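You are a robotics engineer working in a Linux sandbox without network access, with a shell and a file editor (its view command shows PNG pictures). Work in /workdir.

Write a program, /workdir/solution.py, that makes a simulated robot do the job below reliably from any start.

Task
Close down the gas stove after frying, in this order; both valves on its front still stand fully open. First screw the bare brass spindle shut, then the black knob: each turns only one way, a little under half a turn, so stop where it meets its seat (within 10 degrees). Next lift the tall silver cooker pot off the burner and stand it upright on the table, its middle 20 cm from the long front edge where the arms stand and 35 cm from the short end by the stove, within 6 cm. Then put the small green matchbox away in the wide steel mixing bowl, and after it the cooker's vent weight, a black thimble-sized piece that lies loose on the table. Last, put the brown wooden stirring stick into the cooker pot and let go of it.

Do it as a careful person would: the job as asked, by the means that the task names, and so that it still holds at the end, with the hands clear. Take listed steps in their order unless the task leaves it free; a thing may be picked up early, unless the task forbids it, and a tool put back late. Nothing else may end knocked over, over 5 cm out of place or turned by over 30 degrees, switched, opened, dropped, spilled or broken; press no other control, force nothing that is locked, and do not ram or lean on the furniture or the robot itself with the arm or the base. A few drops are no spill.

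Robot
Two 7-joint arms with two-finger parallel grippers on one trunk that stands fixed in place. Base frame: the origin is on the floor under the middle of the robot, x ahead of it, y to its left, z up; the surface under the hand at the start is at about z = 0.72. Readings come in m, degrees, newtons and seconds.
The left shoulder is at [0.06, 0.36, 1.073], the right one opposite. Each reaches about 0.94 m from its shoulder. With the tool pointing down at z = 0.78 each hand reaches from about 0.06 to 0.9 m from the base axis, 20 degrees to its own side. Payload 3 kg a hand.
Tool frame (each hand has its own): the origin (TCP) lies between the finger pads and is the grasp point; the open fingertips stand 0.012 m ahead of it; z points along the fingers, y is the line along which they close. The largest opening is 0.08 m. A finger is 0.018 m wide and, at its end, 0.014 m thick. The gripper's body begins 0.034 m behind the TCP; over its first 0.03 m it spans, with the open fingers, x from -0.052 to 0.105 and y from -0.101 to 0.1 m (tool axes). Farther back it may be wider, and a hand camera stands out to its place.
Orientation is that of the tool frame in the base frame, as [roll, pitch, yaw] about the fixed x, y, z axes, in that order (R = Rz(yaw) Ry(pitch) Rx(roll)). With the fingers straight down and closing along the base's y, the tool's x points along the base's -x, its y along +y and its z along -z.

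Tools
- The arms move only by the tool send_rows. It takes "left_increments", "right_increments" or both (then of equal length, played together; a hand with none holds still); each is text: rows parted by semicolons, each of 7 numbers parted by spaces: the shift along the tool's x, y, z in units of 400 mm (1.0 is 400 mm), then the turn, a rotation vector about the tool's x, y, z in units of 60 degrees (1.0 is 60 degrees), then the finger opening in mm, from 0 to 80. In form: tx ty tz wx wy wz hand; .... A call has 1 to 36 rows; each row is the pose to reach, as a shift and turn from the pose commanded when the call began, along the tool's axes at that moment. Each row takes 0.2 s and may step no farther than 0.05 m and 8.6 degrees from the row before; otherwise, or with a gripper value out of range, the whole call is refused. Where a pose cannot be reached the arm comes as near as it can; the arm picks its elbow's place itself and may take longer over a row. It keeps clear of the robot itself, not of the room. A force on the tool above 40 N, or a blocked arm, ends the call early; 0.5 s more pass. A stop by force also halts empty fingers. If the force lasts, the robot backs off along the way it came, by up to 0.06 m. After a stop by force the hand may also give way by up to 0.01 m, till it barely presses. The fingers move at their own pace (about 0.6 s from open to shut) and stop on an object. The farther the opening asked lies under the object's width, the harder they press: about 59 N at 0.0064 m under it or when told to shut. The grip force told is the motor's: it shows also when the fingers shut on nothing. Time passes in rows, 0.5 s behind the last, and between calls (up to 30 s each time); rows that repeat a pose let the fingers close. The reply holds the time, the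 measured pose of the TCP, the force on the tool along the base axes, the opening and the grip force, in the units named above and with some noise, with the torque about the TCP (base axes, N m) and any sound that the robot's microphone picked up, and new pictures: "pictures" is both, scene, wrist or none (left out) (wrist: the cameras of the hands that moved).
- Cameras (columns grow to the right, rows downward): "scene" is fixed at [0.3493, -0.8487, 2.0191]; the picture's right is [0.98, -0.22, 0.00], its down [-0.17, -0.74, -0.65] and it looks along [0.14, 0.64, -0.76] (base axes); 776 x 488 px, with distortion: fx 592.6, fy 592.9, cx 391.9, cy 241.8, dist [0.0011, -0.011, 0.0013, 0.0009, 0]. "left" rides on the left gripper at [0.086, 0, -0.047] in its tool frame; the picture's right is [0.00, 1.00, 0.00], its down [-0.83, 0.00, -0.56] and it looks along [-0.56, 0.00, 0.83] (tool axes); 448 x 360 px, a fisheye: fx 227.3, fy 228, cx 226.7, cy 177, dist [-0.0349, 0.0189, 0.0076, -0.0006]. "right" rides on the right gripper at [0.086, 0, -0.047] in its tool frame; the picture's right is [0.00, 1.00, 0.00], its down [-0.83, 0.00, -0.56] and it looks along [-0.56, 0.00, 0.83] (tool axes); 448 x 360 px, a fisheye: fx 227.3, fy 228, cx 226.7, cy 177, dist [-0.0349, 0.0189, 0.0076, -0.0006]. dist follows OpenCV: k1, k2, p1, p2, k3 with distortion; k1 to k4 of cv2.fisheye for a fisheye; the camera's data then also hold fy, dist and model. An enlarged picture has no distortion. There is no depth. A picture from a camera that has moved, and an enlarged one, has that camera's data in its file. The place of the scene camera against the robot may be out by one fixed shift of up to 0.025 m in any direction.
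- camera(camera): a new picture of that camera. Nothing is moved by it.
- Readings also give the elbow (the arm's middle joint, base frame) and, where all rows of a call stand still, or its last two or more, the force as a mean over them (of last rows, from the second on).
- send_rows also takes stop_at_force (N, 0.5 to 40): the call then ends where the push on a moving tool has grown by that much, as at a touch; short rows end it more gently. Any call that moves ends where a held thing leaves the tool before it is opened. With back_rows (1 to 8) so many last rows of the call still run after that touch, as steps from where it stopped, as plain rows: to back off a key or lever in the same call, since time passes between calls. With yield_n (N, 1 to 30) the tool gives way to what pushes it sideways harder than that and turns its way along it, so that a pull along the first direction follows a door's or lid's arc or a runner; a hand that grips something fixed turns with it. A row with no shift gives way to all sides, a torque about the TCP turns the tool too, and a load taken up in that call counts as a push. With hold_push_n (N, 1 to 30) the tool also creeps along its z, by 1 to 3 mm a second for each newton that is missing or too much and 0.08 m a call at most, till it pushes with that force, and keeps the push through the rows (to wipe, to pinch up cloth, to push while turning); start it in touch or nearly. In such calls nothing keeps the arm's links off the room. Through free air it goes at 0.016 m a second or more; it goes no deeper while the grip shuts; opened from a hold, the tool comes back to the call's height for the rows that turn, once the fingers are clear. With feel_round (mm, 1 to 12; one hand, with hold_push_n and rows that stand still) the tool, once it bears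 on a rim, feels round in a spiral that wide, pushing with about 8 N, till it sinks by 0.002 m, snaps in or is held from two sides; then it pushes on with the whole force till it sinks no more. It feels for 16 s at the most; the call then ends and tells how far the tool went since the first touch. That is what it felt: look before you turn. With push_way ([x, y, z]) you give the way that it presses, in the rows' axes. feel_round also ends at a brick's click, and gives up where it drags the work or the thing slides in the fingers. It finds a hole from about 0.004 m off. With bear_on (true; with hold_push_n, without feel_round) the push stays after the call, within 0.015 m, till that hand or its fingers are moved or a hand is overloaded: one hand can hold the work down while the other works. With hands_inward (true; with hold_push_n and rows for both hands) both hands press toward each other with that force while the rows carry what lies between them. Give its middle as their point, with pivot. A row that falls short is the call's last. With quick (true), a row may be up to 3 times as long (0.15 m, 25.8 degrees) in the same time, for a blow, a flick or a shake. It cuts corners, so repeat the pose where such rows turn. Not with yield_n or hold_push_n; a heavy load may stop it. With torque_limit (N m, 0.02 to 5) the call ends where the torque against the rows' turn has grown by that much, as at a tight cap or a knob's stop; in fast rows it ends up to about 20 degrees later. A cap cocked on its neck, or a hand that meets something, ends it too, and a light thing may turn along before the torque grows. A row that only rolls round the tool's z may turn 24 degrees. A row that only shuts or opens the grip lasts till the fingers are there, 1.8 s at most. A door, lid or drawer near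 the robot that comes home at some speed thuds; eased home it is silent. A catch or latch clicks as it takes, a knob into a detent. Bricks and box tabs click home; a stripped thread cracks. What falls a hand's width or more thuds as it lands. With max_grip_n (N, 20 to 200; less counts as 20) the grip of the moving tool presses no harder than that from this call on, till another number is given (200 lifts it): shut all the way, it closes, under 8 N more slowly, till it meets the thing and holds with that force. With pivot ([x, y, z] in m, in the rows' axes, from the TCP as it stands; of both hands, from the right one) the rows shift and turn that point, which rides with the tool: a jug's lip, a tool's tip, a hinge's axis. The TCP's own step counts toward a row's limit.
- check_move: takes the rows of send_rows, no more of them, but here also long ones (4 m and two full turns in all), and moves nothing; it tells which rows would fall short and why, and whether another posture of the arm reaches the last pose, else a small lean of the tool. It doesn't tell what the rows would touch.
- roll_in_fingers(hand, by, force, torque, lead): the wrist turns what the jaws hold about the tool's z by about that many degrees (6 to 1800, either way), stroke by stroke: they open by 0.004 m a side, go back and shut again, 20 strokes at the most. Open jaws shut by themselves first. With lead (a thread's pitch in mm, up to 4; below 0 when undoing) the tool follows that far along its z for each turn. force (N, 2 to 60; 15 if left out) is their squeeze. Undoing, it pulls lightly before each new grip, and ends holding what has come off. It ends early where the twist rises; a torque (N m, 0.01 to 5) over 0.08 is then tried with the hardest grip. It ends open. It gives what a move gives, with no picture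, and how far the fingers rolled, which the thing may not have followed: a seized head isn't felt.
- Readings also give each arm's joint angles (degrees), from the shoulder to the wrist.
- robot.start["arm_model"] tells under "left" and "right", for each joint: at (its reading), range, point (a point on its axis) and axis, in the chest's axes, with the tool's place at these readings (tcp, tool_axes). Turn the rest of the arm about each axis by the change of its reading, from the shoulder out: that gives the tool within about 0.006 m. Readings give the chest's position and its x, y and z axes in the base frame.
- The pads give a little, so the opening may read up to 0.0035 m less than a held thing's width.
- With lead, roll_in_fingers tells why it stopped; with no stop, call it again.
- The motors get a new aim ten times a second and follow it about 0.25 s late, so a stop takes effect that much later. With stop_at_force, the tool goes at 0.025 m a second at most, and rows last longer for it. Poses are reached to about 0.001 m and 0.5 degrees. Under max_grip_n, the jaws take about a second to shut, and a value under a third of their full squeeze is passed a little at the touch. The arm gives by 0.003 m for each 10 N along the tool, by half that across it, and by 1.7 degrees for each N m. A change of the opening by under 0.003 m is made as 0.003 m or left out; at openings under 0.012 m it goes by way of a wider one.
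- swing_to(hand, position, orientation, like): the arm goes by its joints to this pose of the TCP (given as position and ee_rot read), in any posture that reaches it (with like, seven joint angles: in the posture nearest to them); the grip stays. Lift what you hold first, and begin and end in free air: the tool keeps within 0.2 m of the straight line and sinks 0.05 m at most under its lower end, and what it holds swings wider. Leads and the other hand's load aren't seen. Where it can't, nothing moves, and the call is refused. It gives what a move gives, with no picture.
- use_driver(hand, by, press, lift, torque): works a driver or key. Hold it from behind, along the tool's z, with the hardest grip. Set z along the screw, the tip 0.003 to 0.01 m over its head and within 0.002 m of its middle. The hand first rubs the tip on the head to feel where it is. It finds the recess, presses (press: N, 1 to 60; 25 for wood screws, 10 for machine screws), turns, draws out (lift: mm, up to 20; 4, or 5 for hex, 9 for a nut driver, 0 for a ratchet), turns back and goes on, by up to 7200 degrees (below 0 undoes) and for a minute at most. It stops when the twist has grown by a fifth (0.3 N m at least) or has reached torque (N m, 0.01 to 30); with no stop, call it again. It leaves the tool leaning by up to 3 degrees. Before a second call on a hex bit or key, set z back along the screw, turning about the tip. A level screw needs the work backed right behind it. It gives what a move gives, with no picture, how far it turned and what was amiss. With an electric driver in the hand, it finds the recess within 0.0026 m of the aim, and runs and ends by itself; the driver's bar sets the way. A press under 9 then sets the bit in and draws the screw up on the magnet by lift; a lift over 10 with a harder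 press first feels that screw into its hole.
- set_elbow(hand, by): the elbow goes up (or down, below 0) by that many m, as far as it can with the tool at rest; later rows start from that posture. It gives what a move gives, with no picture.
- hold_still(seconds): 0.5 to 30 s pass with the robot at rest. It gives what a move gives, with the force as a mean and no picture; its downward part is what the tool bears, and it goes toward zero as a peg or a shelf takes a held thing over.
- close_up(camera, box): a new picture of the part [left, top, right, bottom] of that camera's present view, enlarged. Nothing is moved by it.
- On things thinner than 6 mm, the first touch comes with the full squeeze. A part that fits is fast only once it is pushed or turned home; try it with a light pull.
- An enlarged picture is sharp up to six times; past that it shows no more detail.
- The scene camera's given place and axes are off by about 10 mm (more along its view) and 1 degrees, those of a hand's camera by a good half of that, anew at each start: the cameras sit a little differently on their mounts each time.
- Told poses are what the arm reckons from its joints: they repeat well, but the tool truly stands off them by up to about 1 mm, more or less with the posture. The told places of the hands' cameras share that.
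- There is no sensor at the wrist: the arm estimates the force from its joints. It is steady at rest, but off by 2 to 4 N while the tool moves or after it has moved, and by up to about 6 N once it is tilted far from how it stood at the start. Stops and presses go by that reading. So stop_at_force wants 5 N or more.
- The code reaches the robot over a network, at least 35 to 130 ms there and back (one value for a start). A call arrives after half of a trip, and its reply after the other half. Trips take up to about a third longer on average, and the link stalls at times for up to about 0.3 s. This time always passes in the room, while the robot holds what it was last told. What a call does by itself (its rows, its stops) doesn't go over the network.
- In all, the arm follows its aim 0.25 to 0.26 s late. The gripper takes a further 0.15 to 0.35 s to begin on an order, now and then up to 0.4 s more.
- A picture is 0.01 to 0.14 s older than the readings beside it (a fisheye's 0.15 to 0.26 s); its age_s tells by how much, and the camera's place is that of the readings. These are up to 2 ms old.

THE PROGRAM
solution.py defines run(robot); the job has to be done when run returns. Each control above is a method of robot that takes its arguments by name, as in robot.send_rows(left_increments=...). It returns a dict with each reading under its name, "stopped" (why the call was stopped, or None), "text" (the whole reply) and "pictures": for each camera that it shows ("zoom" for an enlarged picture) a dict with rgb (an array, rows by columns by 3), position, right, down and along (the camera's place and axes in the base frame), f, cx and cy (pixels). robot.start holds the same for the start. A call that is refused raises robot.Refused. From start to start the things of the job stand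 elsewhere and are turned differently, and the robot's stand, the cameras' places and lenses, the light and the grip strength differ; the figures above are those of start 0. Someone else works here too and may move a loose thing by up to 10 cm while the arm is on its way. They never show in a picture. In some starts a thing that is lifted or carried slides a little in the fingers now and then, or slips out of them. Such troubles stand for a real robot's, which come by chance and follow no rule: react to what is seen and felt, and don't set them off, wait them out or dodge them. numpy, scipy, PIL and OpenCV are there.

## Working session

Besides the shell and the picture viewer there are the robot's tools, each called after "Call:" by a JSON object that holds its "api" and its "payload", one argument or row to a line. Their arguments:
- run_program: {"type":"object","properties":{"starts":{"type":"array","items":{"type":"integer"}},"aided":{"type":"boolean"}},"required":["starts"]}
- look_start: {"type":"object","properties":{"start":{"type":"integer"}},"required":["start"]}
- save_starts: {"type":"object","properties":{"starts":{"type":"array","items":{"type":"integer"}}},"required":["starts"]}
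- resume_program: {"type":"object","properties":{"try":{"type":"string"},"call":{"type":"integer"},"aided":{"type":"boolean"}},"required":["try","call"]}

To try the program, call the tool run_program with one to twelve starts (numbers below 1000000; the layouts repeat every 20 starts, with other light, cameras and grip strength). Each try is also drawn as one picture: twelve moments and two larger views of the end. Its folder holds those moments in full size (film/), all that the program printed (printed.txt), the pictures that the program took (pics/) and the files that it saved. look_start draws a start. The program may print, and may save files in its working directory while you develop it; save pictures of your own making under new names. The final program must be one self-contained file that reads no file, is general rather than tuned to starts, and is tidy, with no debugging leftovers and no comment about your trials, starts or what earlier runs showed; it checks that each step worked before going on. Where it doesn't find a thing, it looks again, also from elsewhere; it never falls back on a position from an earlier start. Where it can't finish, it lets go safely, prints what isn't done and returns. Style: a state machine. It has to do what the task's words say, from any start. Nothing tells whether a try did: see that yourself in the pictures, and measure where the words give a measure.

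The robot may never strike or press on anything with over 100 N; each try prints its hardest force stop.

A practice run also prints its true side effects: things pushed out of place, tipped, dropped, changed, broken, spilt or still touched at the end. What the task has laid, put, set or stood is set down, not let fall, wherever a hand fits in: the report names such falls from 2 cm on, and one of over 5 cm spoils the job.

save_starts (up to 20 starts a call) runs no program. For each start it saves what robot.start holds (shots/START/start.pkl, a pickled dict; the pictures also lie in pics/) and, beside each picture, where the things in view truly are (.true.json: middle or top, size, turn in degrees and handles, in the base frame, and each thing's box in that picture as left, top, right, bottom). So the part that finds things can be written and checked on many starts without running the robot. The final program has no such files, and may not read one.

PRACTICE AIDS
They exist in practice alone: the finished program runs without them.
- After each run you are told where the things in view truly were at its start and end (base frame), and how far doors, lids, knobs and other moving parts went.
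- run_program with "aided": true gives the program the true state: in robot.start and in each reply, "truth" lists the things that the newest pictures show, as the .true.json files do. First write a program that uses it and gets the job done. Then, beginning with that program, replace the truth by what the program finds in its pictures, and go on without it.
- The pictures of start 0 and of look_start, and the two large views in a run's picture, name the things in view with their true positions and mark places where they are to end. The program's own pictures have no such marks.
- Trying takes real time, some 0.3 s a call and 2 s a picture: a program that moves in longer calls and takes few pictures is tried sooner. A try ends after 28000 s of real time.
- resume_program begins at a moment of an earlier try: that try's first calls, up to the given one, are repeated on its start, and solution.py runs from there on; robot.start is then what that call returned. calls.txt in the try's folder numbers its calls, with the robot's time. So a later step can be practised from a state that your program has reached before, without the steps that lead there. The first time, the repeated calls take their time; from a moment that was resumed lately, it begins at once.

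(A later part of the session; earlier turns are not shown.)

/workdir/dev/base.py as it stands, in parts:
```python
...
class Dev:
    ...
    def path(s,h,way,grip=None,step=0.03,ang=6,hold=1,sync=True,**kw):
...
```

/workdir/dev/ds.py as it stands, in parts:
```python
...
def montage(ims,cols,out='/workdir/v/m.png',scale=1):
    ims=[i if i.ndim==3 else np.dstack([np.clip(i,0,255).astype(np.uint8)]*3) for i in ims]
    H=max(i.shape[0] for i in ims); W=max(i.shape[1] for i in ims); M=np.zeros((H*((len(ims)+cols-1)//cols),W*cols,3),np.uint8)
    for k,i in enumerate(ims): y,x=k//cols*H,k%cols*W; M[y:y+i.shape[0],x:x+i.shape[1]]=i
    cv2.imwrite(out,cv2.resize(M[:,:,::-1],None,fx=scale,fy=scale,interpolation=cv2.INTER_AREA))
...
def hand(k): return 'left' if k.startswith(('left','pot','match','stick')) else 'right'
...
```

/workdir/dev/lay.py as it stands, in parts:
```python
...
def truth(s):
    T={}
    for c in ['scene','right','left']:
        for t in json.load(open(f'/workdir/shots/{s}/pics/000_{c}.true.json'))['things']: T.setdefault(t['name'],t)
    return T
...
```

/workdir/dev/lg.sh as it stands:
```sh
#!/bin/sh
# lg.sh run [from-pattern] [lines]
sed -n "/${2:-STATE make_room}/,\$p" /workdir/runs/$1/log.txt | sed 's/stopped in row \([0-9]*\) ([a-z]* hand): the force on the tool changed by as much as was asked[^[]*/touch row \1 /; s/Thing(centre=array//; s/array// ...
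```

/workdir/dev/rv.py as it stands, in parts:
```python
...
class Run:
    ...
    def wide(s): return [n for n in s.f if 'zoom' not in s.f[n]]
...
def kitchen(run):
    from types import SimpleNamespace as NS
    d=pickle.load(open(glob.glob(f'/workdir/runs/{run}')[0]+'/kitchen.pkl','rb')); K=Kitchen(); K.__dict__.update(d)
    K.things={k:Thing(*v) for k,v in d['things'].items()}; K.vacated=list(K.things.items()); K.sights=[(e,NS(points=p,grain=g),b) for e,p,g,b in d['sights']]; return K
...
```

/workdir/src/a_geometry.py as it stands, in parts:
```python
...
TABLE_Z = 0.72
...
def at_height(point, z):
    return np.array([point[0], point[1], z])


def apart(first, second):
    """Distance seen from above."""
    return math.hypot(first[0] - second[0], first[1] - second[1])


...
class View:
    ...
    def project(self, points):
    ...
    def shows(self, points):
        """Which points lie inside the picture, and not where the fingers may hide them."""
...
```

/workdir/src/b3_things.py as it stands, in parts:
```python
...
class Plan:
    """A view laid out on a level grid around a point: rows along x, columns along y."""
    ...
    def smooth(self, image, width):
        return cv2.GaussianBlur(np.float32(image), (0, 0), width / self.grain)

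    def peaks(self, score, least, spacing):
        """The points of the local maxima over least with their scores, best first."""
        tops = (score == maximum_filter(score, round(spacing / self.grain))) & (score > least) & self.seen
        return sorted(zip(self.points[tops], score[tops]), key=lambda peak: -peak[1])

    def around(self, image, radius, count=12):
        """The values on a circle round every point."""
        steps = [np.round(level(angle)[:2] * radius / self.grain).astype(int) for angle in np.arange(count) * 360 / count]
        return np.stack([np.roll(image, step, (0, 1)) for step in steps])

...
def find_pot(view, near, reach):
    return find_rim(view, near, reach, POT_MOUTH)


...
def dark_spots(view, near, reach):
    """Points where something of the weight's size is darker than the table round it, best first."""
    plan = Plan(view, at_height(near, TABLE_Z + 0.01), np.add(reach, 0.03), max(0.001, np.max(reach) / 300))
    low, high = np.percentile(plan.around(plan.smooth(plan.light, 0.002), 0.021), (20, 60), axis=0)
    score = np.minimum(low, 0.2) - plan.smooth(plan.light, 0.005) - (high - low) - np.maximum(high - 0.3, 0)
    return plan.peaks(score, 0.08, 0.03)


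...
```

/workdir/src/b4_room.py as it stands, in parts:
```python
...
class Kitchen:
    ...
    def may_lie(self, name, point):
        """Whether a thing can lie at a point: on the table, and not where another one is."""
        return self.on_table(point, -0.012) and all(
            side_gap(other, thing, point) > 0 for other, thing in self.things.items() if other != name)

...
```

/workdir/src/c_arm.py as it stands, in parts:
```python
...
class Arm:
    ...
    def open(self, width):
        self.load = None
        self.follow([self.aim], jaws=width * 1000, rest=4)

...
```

```bash
cd /workdir && dev/lg.sh 022_start0 "corner" 120 | grep -v '  push' | cut -c1-170
```

```text
corner [0.174 0.424 0.72 ] {'spindle': ([0.676, 0.282, 0.792]), 'knob': array([ 0.676, -0.096,  0.792])}
spot left bowl (([ 0.2656, -0.1319,  0.782 ]), 0) [0.86, 0.33, 0.3]
spot left matchbox (([0.5716, 0.2236, 0.735 ]), 137) 
spot left stick (([0.3031, 0.2845, 0.726 ]), -6) 
spot left weight None []
spot left weight None []
spot left weight None []
spot right weight None []
spot right weight None []
spot right weight None []
SETBACK survey not found: weight
STATE survey
corner [0.176 0.424 0.72 ] {'spindle': ([0.676, 0.284, 0.792]), 'knob': array([ 0.676, -0.098,  0.792])}
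spot left bowl (([ 0.2655, -0.1319,  0.782 ]), 0) [0.81, 0.36, 0.36]
spot left matchbox (([0.5713, 0.2236, 0.735 ]), 135) 
spot left stick (([0.3034, 0.2847, 0.726 ]), -6) 
spot left weight None []
spot left weight None []
spot left weight None []
spot right weight None []
spot right weight None []
spot right weight (([ 0.597 , -0.0638,  0.738 ]), 0) [0.47]
STATE spindle
valve spindle [0.6525 0.2729 0.8004] 0.0007 [160, 160]
spindle 40.0 35.0
spindle 40.0 70.0
spindle 40.0 106.0
spindle 40.0 143.0
spindle 25.0 160.0
spindle 14.0 160.0
STATE knob
valve knob [ 0.6428 -0.0894  0.7945] 0.0005 [160, 160]
knob 160.0 [ 0.672  -0.0931  0.7884]
valve knob [ 0.652  -0.0845  0.8076] 0.0001 [53, 53]
knob 53.0 [ 0.6723 -0.0933  0.7872]
valve knob [ 0.6537 -0.0932  0.8122] 0.0006 [-1, 0]
knob -0.5 [ 0.6716 -0.0931  0.788 ]
STATE make_room
spot left bowl (([ 0.2655, -0.1319,  0.782 ]), 0) [0.77, 0.36, 0.35]
spot left stick (([0.3033, 0.2844, 0.726 ]), -6) 
room stick False False 0.5223
room weight False True 3.5546
grasp weight right [ 0.597  -0.0638  0.7359] [(3.55, 'r', True), (3.77, 'l', False), (4.21, 'l', False)] 15 -15
spot right weight None []
spot left weight None []
spot left weight None []
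spot left weight None []
spot right weight None []
spot right weight None []
spot right weight None []
SETBACK make_room not found: weight
STATE make_room
spot left bowl (([ 0.2655, -0.1319,  0.782 ]), 0) [0.83, 0.38, 0.38]
spot left stick (([0.3037, 0.285 , 0.726 ]), -6) 
room stick False False 0.5224
room weight False True 3.5546
grasp weight right [ 0.597  -0.0638  0.7359] [(3.55, 'r', True), (3.77, 'l', False), (4.21, 'l', False)] 15 -15
spot right weight None []
spot left weight None []
spot left weight None []
spot left weight None []
spot right weight None []
spot right weight None []
spot right weight None []
SETBACK make_room not found: weight
STATE make_room
spot left bowl (([ 0.2655, -0.1319,  0.782 ]), 0) [0.85, 0.32, 0.31]
spot left stick (([0.3043, 0.2852, 0.726 ]), -6) 
room stick False False 0.5222
room weight False True 3.5546
grasp weight right [ 0.597  -0.0638  0.7359] [(3.55, 'r', True), (3.77, 'l', False), (4.21, 'l', False)] 15 -15
spot right weight None []
spot left weight None []
spot left weight None []
spot left weight None []
spot right weight (([ 0.2774, -0.2876,  0.738 ]), 0) [1.22]
    cm left [ 0.2774 -0.2876  0.734 ] 13 left hand would fall short: row 8, 9, 10, 11, 12, 13 (row 8: the arm would meet the robot's body; short by 0.024 m and 72.0 degre
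grasp weight left [ 0.2774 -0.2876  0.734 ] [(0.61, 'l', False), (0.67, 'l', True), (0.71, 'l', False)] -45 0
spot left weight (([ 0.2788, -0.286 ,  0.738 ]), 0) [1.76]
down 0.0031 [ 0.1 -1.  -1. ]
shut 0.018 0.019 [ 0.2 -0.9 -1. ]
aside weight [0.4676 0.3765 0.7338] 0
spot left weight (([0.4682, 0.3774, 0.738 ]), 0) [1.68]
STATE pot
pot ([0.8292, 0.2509, 0.98  ]), heading=0.0) [0.68, 0.44, 0.29]
pot up [  0.4   0.8 -10. ] 0.0047
stop left touch row 5 [0.2799 0.0739 0.8401] [ 0.1  0.3 -6.5] 0.0046
pot down 0.0079 [-0.4 -0.1 -3. ]
pot ([0.372, 0.071, 0.855]), heading=0.0) [0.64, 0.33, 0.22]
STATE matchbox
grasp matchbox left [0.5713 0.2236 0.7369] [(3.82, 'l', True), (3.99, 'l', False), (4.51, 'l', False)] -135 30
spot left matchbox (([0.5723, 0.2302, 0.735 ]), 137) 
down 0.0007 [ 2.1 -2.4  0.6]
shut 0.0496 0.05 [ 1.6 -1.2  1.3]
place matchbox [ 0.2544 -0.1291  0.7712] [3.39] -90 15
spot left bowl (([ 0.2735, -0.1309,  0.782 ]), 0) [0.79, 0.25, 0.21]
lowered 0.0024 [ 0.  -1.   1.2] 0.0496
lies_in matchbox [(([-0.0118, -0.0002, -0.047 ]), 180)]
STATE weight
grasp weight left [0.4682 0.3774 0.734 ] [(0.0, 'l', True), (0.0, 'l', False), (0.0, 'l', False)] -45 0
spot left weight (([0.4686, 0.3788, 0.738 ]), 0) [1.64]
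down 0.0015 [ 1.3 -1.2  0.8]
shut 0.0178 0.019 [ 1.3 -0.9  0.8]
place weight [ 0.3016 -0.1322  0.7603] [2.61] -165 15
spot left bowl (([ 0.2725, -0.1319,  0.782 ]), 0) [0.82, 0.25, 0.2]
```

```bash
cd /workdir && python3 - <<'E'
exec(open('dev/rv.py').read())
R=Run('022_start0'); K=kitchen('022_start0'); K.things.pop('weight')
W=np.array([.279,-.287,.73])
ims=[]
for n in R.wide():
    if R.hand[n]!='right' or n<14: continue
    v=R[n]
    if v.position[2]<1.1 or abs(v.position[1]+.25)>.2: continue
    sp=[(p,s) for p,s in dark_spots(v,np.array([.394,v.position[1],.72]),(0.27,0.42)) if K.may_lie('weight',p)]
    r=[(i,round(float(s),2)) for i,(p,s) in enumerate(sp) if apart(p,W)<0.02]
    print(n,v.position,v.shows(W),v.project(W).round(),r,[round(float(s),2) for p,s in sp[:8]])
    im=v.rgb.copy()
    for i,(p,s) in enumerate(sp[:8]): cv2.circle(im,tuple(v.project(p).astype(int)),8,(255,0,0),1)
    cv2.circle(im,tuple(v.project(W).astype(int)),12,(0,255,0),1)
    ims.append(im)
montage(ims[:6],3)
E
```

```text
14 [ 0.3613 -0.2248  1.2064] True [196.  83.] [(7, 0.36)] [1.22, 0.99, 0.84, 0.65, 0.48, 0.47, 0.39, 0.36]
17 [ 0.4266 -0.125   1.1075] False [120. -48.] [] [0.4, 0.39, 0.35, 0.27, 0.18, 0.17, 0.14, 0.14]
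53 [ 0.3642 -0.295   1.1859] True [229.  78.] [(5, 0.42)] [0.96, 0.84, 0.62, 0.5, 0.49, 0.42, 0.4, 0.38]
62 [ 0.6103 -0.1705  1.1865] False [168. -65.] [] [0.79, 0.51, 0.45, 0.37, 0.37, 0.2, 0.19, 0.16]
70 [ 0.6112 -0.4212  1.1869] False [289. -65.] [] [0.52, 0.49, 0.43, 0.43, 0.39, 0.33, 0.28, 0.19]
79 [ 0.3865 -0.1937  1.2065] True [182.  72.] [(1, 0.6)] [0.86, 0.6, 0.58, 0.57, 0.49, 0.43, 0.31, 0.28]
82 [ 0.4516 -0.0938  1.1083] False [102. -56.] [] [0.48, 0.4, 0.39, 0.31, 0.21, 0.17, 0.17, 0.16]
118 [ 0.3214 -0.261   1.1869] True [213. 100.] [(18, 0.35)] [0.67, 0.65, 0.59, 0.56, 0.56, 0.5, 0.5, 0.47]
127 [ 0.5683 -0.1365  1.187 ] False [152. -46.] [] [0.84, 0.8, 0.38, 0.23, 0.23, 0.21, 0.19, 0.18]
136 [ 0.5684 -0.3864  1.1872] False [274. -50.] [] [0.51, 0.46, 0.46, 0.42, 0.37, 0.34, 0.33, 0.23]
305 [ 0.374  -0.2923  1.1863] True [228.  75.] [(7, 0.35)] [1.17, 0.83, 0.78, 0.52, 0.47, 0.46, 0.38, 0.35]
313 [ 0.6215 -0.1684  1.1867] False [167. -68.] [] [0.5, 0.46, 0.45, 0.44, 0.34, 0.22, 0.19, 0.18]
321 [ 0.6215 -0.4182  1.1867] False [288. -69.] [] [0.65, 0.5, 0.42, 0.37, 0.37, 0.29, 0.18, 0.17]
373 [ 0.3249 -0.2722  1.1861] True [218.  97.] [(11, 0.38)] [0.86, 0.72, 0.6, 0.56, 0.54, 0.53, 0.52, 0.52]
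381 [ 0.572  -0.1485  1.1873] False [156. -48.] [] [0.62, 0.59, 0.43, 0.27, 0.26, 0.16, 0.15, 0.13]
389 [ 0.5717 -0.3985  1.1872] False [278. -52.] [] [0.52, 0.46, 0.43, 0.41, 0.33, 0.25, 0.25, 0.23]
440 [ 0.3422 -0.2205  1.1849] True [192.  89.] [(4, 0.46)] [0.68, 0.65, 0.64, 0.54, 0.46, 0.35, 0.34, 0.26]
```

View /workdir/v/m.png

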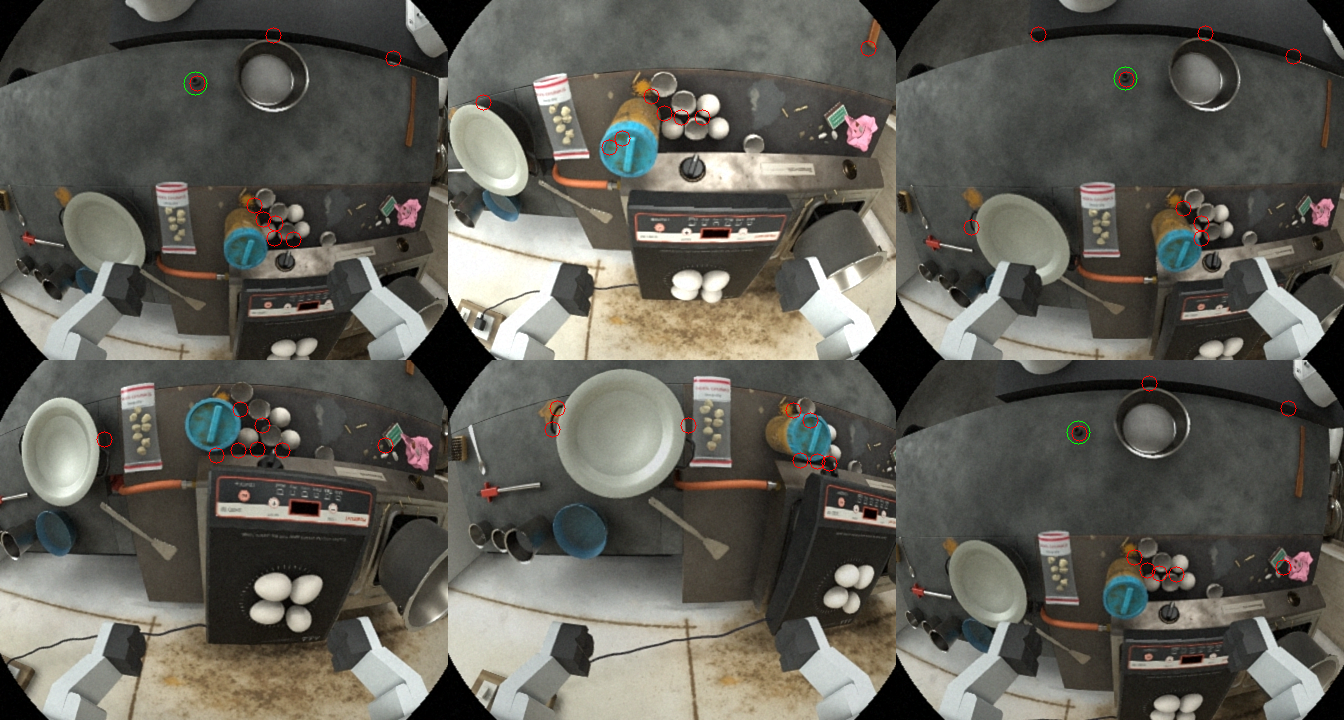

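```bash
cd /workdir && cat dev/ds.py; ls -d runs/01[3-9]* runs/02[0-2]* | tr '\n' ' '
```

```text
import glob,pickle,sys,os
exec(''.join(open(f).read() for f in sorted(glob.glob('/workdir/src/[ab]*.py'))))
np.set_printoptions(precision=4, suppress=True, linewidth=170)
def mk(d,mount=np.zeros(6)):
    v=View.__new__(View); v.__dict__.update(d); v.gray=cv2.cvtColor(v.rgb,cv2.COLOR_RGB2GRAY).astype(np.float32); v.told=(d['position'],d['axes']); v.place(*v.told,mount); return v
def sets():
    for f in sorted(glob.glob('/workdir/runs/01[3-9]_*/data.pkl')):
        yield f.split('/')[-2],pickle.load(open(f,'rb'))
def montage(ims,cols,out='/workdir/v/m.png',scale=1):
    ims=[i if i.ndim==3 else np.dstack([np.clip(i,0,255).astype(np.uint8)]*3) for i in ims]
    H=max(i.shape[0] for i in ims); W=max(i.shape[1] for i in ims); M=np.zeros((H*((len(ims)+cols-1)//cols),W*cols,3),np.uint8)
    for k,i in enumerate(ims): y,x=k//cols*H,k%cols*W; M[y:y+i.shape[0],x:x+i.shape[1]]=i
    cv2.imwrite(out,cv2.resize(M[:,:,::-1],None,fx=scale,fy=scale,interpolation=cv2.INTER_AREA))
def mounts(n,d):
    f=f'/workdir/v/mount_{n}.pkl'
    if not os.path.exists(f): pickle.dump({h:fit_mount({s:mk(d[f'{h}_f80_{s}']) for s in(-1,1)}) for h in('left','right')},open(f,'wb'))
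    return pickle.load(open(f,'rb'))
def hand(k): return 'left' if k.startswith(('left','pot','match','stick')) else 'right'
def views():
    for n,d in sets():
        M=mounts(n,d); yield n,d,{k:mk(d[k],M[hand(k)]) for k in d if k not in('off','truth')}
runs/013_start0 runs/013_start8 runs/014_start0 runs/015_start0 runs/016_start23 runs/016_start25 runs/016_start26 runs/016_start28 runs/016_start31 runs/016_start36 runs/017_start0 runs/017_start23 runs/018_start0 runs/019_start0 runs/019_start11 runs/019_start17 runs/020_start0 runs/020_start12 runs/020_start3 runs/020_start8 runs/021_start0 runs/021_start3 runs/022_start0 runs/022_start12 runs/022_start17 runs/022_start18 runs/022_start3 runs/022_start8 
```

```bash
cd /workdir && cat > /tmp/t.py <<'E'
exec(open('dev/rv.py').read())
exec(open('dev/lay.py').read().split("if __name__")[0])
def ds2(view, near, reach):
    plan = Plan(view, at_height(near, TABLE_Z + 0.01), np.add(reach, 0.03), max(0.001, np.max(reach) / 300))
    fine = plan.smooth(plan.light, 0.002)
    low, high = np.percentile(plan.around(fine, 0.022, 16), (5, 80), axis=0)
    score = np.minimum(low, 0.2) - plan.smooth(plan.light, 0.005) - (high - low) - np.maximum(high - 0.3, 0)
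    return plan.peaks(score, 0.05, 0.03)
def ds3(view, near, reach):
    plan = Plan(view, at_height(near, TABLE_Z + 0.01), np.add(reach, 0.03), max(0.001, np.max(reach) / 300))
    ring = plan.around(plan.smooth(plan.light, 0.002), 0.022, 16)
    low, mid, high = np.percentile(ring, (10, 50, 75), axis=0)
    score = np.minimum(np.minimum(low, 0.2) - plan.smooth(plan.light, 0.005), 0.5) - 1.5*(high - low) - np.abs(mid)*0.3
    return plan.peaks(score, -0.1, 0.03)
import collections
for run in sorted(glob.glob('runs/02[0-2]_*')+glob.glob('runs/031_*')+glob.glob('runs/019_*')):
    if not os.path.exists(run+'/kitchen.pkl'): continue
    s=int(run.split('start')[1]); run=run.split('/')[1]
    try: R=Run(run); K=kitchen(run)
    except Exception as e: print(run,e); continue
    K.things.pop('weight',None); W=np.array(truth(s%20)['cooker vent weight']['centre']); k=0
    for n in R.wide():
        v=R[n]
        if n<14 or v.position[2]<1.15 or not v.shows(W) or abs(v.position[1]-W[1])>0.42: continue
        out=[]
        for f in(dark_spots,ds2,ds3):
            sp=[(p,s) for p,s in f(v,np.array([K.corner[0]+.22,v.position[1],.72]),(0.27,0.42)) if K.may_lie('weight',p)]
            r=[(i,round(float(s),2)) for i,(p,s) in enumerate(sp) if apart(p,W)<0.025]; out.append((r[:1],len(sp)))
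        print(run,n,round(apart(v.position,W),2),out); k+=1
        if k>=3: break
E
python3 /tmp/t.py
```

```text
020_start0 14 0.1 [([(6, 0.39)], 17), ([(0, 0.28)], 2), ([(0, 0.25)], 73)]
020_start0 35 0.08 [([(5, 0.45)], 34), ([(0, 0.36)], 3), ([(0, 0.34)], 61)]
020_start0 362 0.06 [([(10, 0.43)], 39), ([(0, 0.32)], 1), ([(0, 0.29)], 39)]
020_start12 14 0.17 [([(3, 0.5)], 15), ([(0, 0.41)], 1), ([(0, 0.34)], 64)]
020_start12 20 0.34 [([(0, 0.74)], 22), ([(0, 0.64)], 2), ([(0, 0.39)], 49)]
020_start12 25 0.37 [([(0, 0.9)], 27), ([(0, 0.74)], 2), ([(0, 0.39)], 47)]
020_start3 14 0.17 [([(0, 0.56)], 20), ([(0, 0.32)], 3), ([(0, 0.28)], 73)]
020_start3 37 0.18 [([(1, 0.65)], 15), ([(0, 0.37)], 1), ([(0, 0.25)], 75)]
020_start3 40 0.27 [([(0, 0.77)], 14), ([(0, 0.28)], 1), ([(0, 0.28)], 22)]
020_start8 14 0.1 [([(8, 0.23)], 25), ([], 2), ([(8, -0.03)], 43)]
020_start8 36 0.08 [([(3, 0.37)], 33), ([(0, 0.15)], 2), ([(1, 0.1)], 55)]
022_start0 14 0.1 [([(6, 0.37)], 18), ([(1, 0.27)], 2), ([(0, 0.24)], 69)]
022_start0 53 0.09 [([(5, 0.42)], 23), ([(1, 0.32)], 3), ([(0, 0.31)], 64)]
022_start0 79 0.14 [([(3, 0.59)], 18), ([(0, 0.44)], 2), ([(0, 0.37)], 55)]
022_start12 14 0.16 [([(3, 0.54)], 14), ([(0, 0.43)], 1), ([(0, 0.35)], 59)]
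022_start12 20 0.34 [([(1, 0.67)], 22), ([(0, 0.55)], 2), ([(0, 0.38)], 53)]
022_start12 25 0.3 [([(1, 0.85)], 25), ([(0, 0.73)], 3), ([(0, 0.41)], 49)]
022_start17 14 0.08 [([(5, 0.25)], 17), ([], 0), ([], 74)]
022_start17 25 0.41 [([], 17), ([], 2), ([], 61)]
022_start17 42 0.39 [([(3, 0.3)], 14), ([], 0), ([], 21)]
022_start18 14 0.28 [([(0, 0.7)], 17), ([(0, 0.57)], 1), ([(0, 0.25)], 71)]
022_start18 53 0.22 [([(1, 0.64)], 16), ([(0, 0.53)], 2), ([(0, 0.3)], 77)]
022_start18 58 0.34 [([(0, 0.98)], 11), ([(0, 0.93)], 1), ([(0, 0.4)], 21)]
022_start3 14 0.17 [([(1, 0.55)], 16), ([(0, 0.34)], 3), ([(0, 0.31)], 69)]
022_start3 42 0.4 [([(0, 0.86)], 13), ([(0, 0.3)], 1), ([(0, 0.16)], 19)]
022_start3 46 0.12 [([(1, 0.52)], 20), ([(0, 0.24)], 1), ([(0, 0.2)], 76)]
022_start8 14 0.1 [([(2, 0.25)], 15), ([], 1), ([(9, -0.03)], 48)]
022_start8 52 0.08 [([(2, 0.35)], 16), ([(0, 0.06)], 1), ([(23, -0.07)], 43)]
```

```bash
cd /workdir && python3 - <<'E'
exec(open('dev/rv.py').read())
ims=[]
for run in('022_start0','022_start8','022_start12','022_start17'):
    R=Run(run)
    for n in R.wide():
        v=R[n]
        if n>200 and 0.815<v.position[2]<0.88:
            im=v.rgb.copy(); cv2.putText(im,f'{run[4:]} {n} z{v.position[2]:.3f}',(60,25),0,0.6,(255,255,0),2); ims.append(im)
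print(len(ims)); montage(ims[:24],6,scale=0.62)
E
```

```text
20
```

View /workdir/v/m.png

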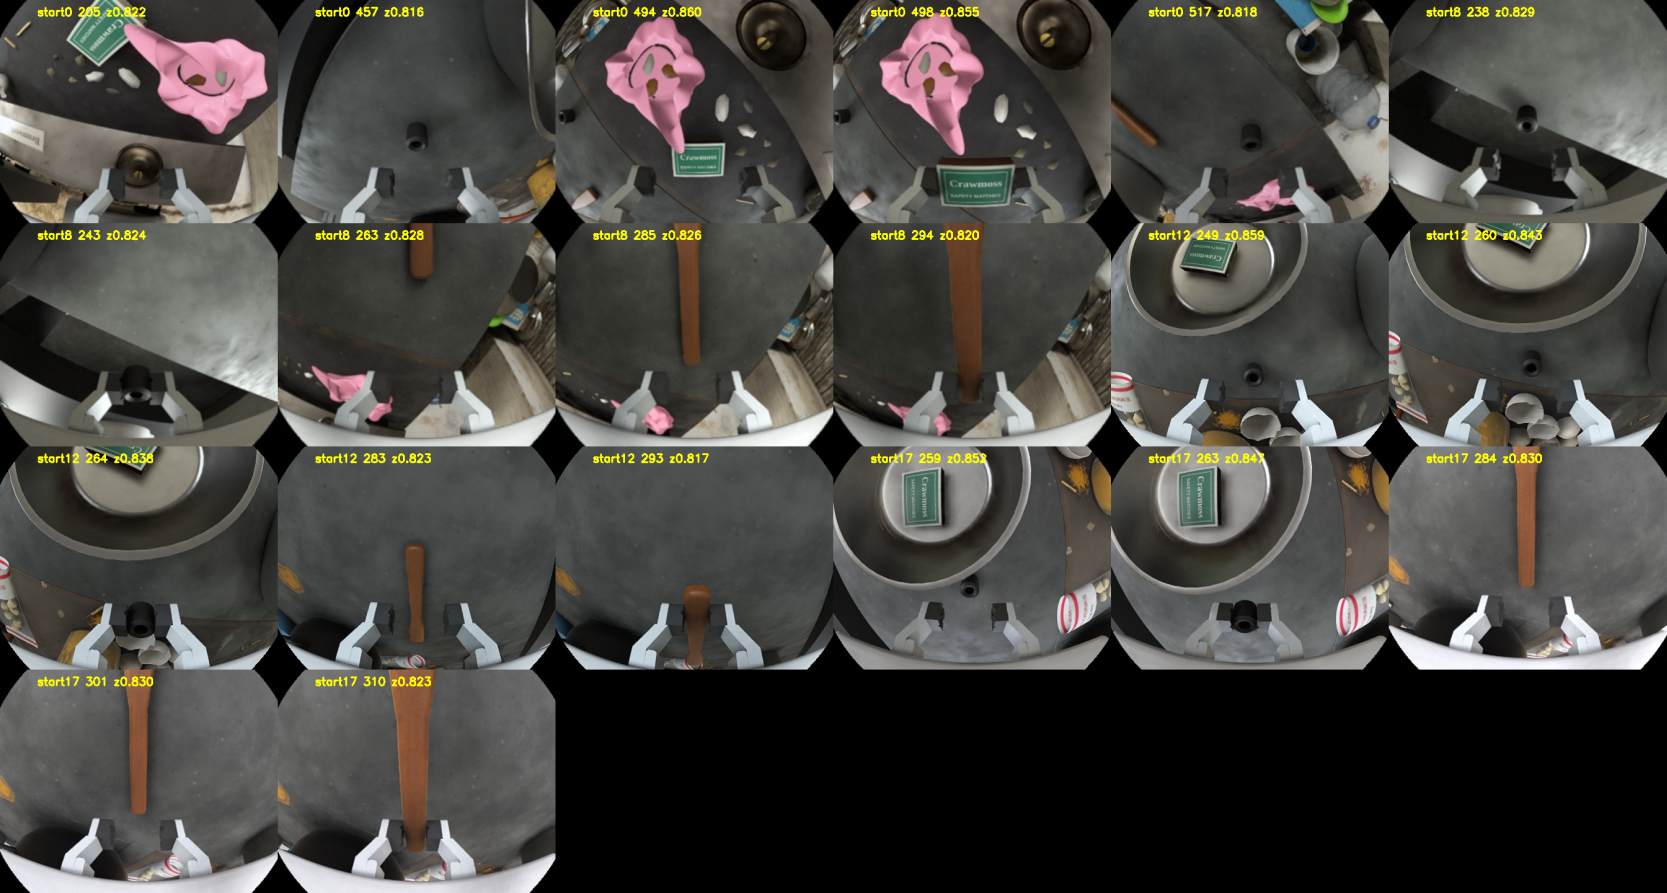

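```bash
cd /workdir && dev/lg.sh 022_start12 "STATE pot" 60 | cut -c1-170; dev/lg.sh 022_start17 "STATE stick" 60 | cut -c1-170; python3 - <<'E'
exec(open('dev/rv.py').read())
ims=[]
for run in('022_start0','022_start8','022_start12','022_start17'):
    R=Run(run); v=R[R.wide()[-1]]; ims.append(v.rgb)
    K=kitchen(run); c=at_height(K.corner+[.2,-.35,0],.855); c=find_pot(v,c,0.1)[0].centre
    plan=Plan(v,c-Z*.08,0.12,0.001); red, green, blue = cv2.split(plan.smooth(plan.rgb, plan.grain))
    ims.append(cv2.resize(np.uint8(np.clip(plan.rgb*90,0,255)),(360,360))); ims.append(cv2.resize(np.uint8((red > 1.3 * green) & (green > 1.1 * blue))*255,(360,360)))
montage(ims,6,scale=0.6)
E
```

```text
STATE pot
pot ([0.8284, 0.3017, 0.98  ]), heading=0.0) [0.74, 0.37, 0.26]
pot up [-0.2 -2.7 -8.4] 0.0046
pot down 0.0048 [ 0.   0.7 -6.1]
pot down 0.0036 [-0.4  0.5 -5.4]
pot down 0.0024 [-0.1 -0.7 -6.6]
pot down 0.0012 [ 0.3 -1.2 -7. ]
pot down 0.0 [-0.2 -2.8 -6.5]
pot down -0.0012 [-0.6  0.1 -4.1]
pot down -0.0024 [-2.2 -0.2  3.3]
pot ([0.369, 0.122, 0.855]), heading=0.0) [0.77, 0.28, 0.16]
STATE matchbox
grasp matchbox left [0.5711 0.2757 0.7359] [(3.18, 'l', True), (3.89, 'l', False), (4.36, 'l', False)] -43 -15
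spot left matchbox (([0.571 , 0.2797, 0.735 ]), 138) 
down 0.0005 [0.5 0.1 2.3]
shut 0.0357 0.036 [0.8 0.  2.2]
place matchbox [ 0.3545 -0.1472  0.752 ] [1.77] -105 0
spot left bowl (([ 0.3579, -0.133 ,  0.782 ]), 0) [0.8, 0.19, 0.18]
lowered 0.001 [0.2 0.2 2.5] 0.0357
lies_in matchbox [(([-0.0033, -0.0109, -0.047 ]), 76)]
STATE weight
grasp weight right [ 0.472  -0.1     0.7369] [(1.17, 'r', True), (1.18, 'r', False), (1.2, 'r', False)] 0 30
spot right weight (([ 0.471 , -0.0994,  0.738 ]), 0) [1.26]
stop right touch row 4 [ 0.4715 -0.0993  0.7689] [-1.  -1.5  1.4] 0.0375
down 0.032 [-1.  -1.5  1.4]
SETBACK weight the fingers do not get down to the weight
STATE weight
grasp weight right [ 0.471  -0.0994  0.7359] [(1.18, 'r', True), (1.18, 'r', False), (1.2, 'r', False)] 15 15
spot right weight (([ 0.4708, -0.1002,  0.738 ]), 0) [1.43]
down 0.0006 [-1.1 -0.6  2.3]
shut 0.0177 0.019 [-1.1 -0.7  2.2]
place weight [ 0.3631 -0.1067  0.752 ] [1.46] 90 0
spot right bowl (([ 0.3579, -0.139 ,  0.782 ]), 0) [0.77, 0.3, 0.21]
lowered 0.0013 [-1.  -0.4  2. ] 0.0177
lies_in weight [(([ 0.004 ,  0.0372, -0.044 ]), 0)]
STATE stick
grasp stick right [ 0.35   -0.5578  0.734 ] [(0.1, 'r', True), (1.04, 'r', False), (1.08, 'r', False)] 60 0
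spot right stick (([ 0.383 , -0.4981,  0.726 ]), 60) 
down 0.0028 [-0.6 -0.6  1. ]
touch 0.004 1.0 7.3 0.733
shut 0.0163 0.0165 [-0.3 -1.1  0.6]
place stick [0.3788 0.0768 0.8477] [1.35] 105 40
spot right pot (([0.375, 0.12 , 0.855]), 0) [0.8, 0.18, 0.15]
lowered 0.0004 [-0.5 -2.9  1.6] 0.0163
lies_in stick [(([ 0.0049, -0.0103, -0.08  ]), 107)]
STATE review
STATE stick
grasp stick right [ 0.4603 -0.4579  0.734 ] [(0.5, 'r', True), (0.63, 'r', False), (1.28, 'r', False)] 30 0
spot right stick (([ 0.4017, -0.4925,  0.726 ]), -150) 
down 0.0013 [0.1 1.3 1.9]
touch 0.004 1.9 6.9 0.7322
shut 0.0164 0.0165 [-0.2  1.8  1.3]
stop right stopped in row 5 (right hand): the held thing left the tool; the commanded pose is now the measured one [ 0.4624 -0.4564  0.7721] [-0.2  1.3  0.8] 0.0095
SETBACK stick the right arm was stopped (stopped in row 5 (right hand): the held thing left the tool; the commanded pose is now the measured one)
STATE stick
grasp stick right [ 0.4624 -0.4577  0.734 ] [(0.5, 'r', True), (0.6, 'r', False), (1.26, 'r', False)] 30 0
spot right stick (([ 0.3994, -0.4884,  0.726 ]), -147) 
down 0.0007 [-0.9  1.2  2.4]
touch 0.004 2.4 8.1 0.7322
stop right stopped in row 1 (right hand): the force on the tool passed its limit at 40 N [ 0.4573 -0.4497  0.7323] [-0.2  0.4  0.9] 0.0168
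shut 0.0168 0.0165 [-0.2  0.4  0.9]
place stick [0.4135 0.1761 0.8457] [1.35] 105 -40
spot right pot (([0.43 , 0.13 , 0.855]), 0) [0.66, 0.21, 0.18]
lowered 0.0007 [1.7 0.3 0.8] 0.0164
lies_in stick []
NOT SEEN IN stick
STATE review
```

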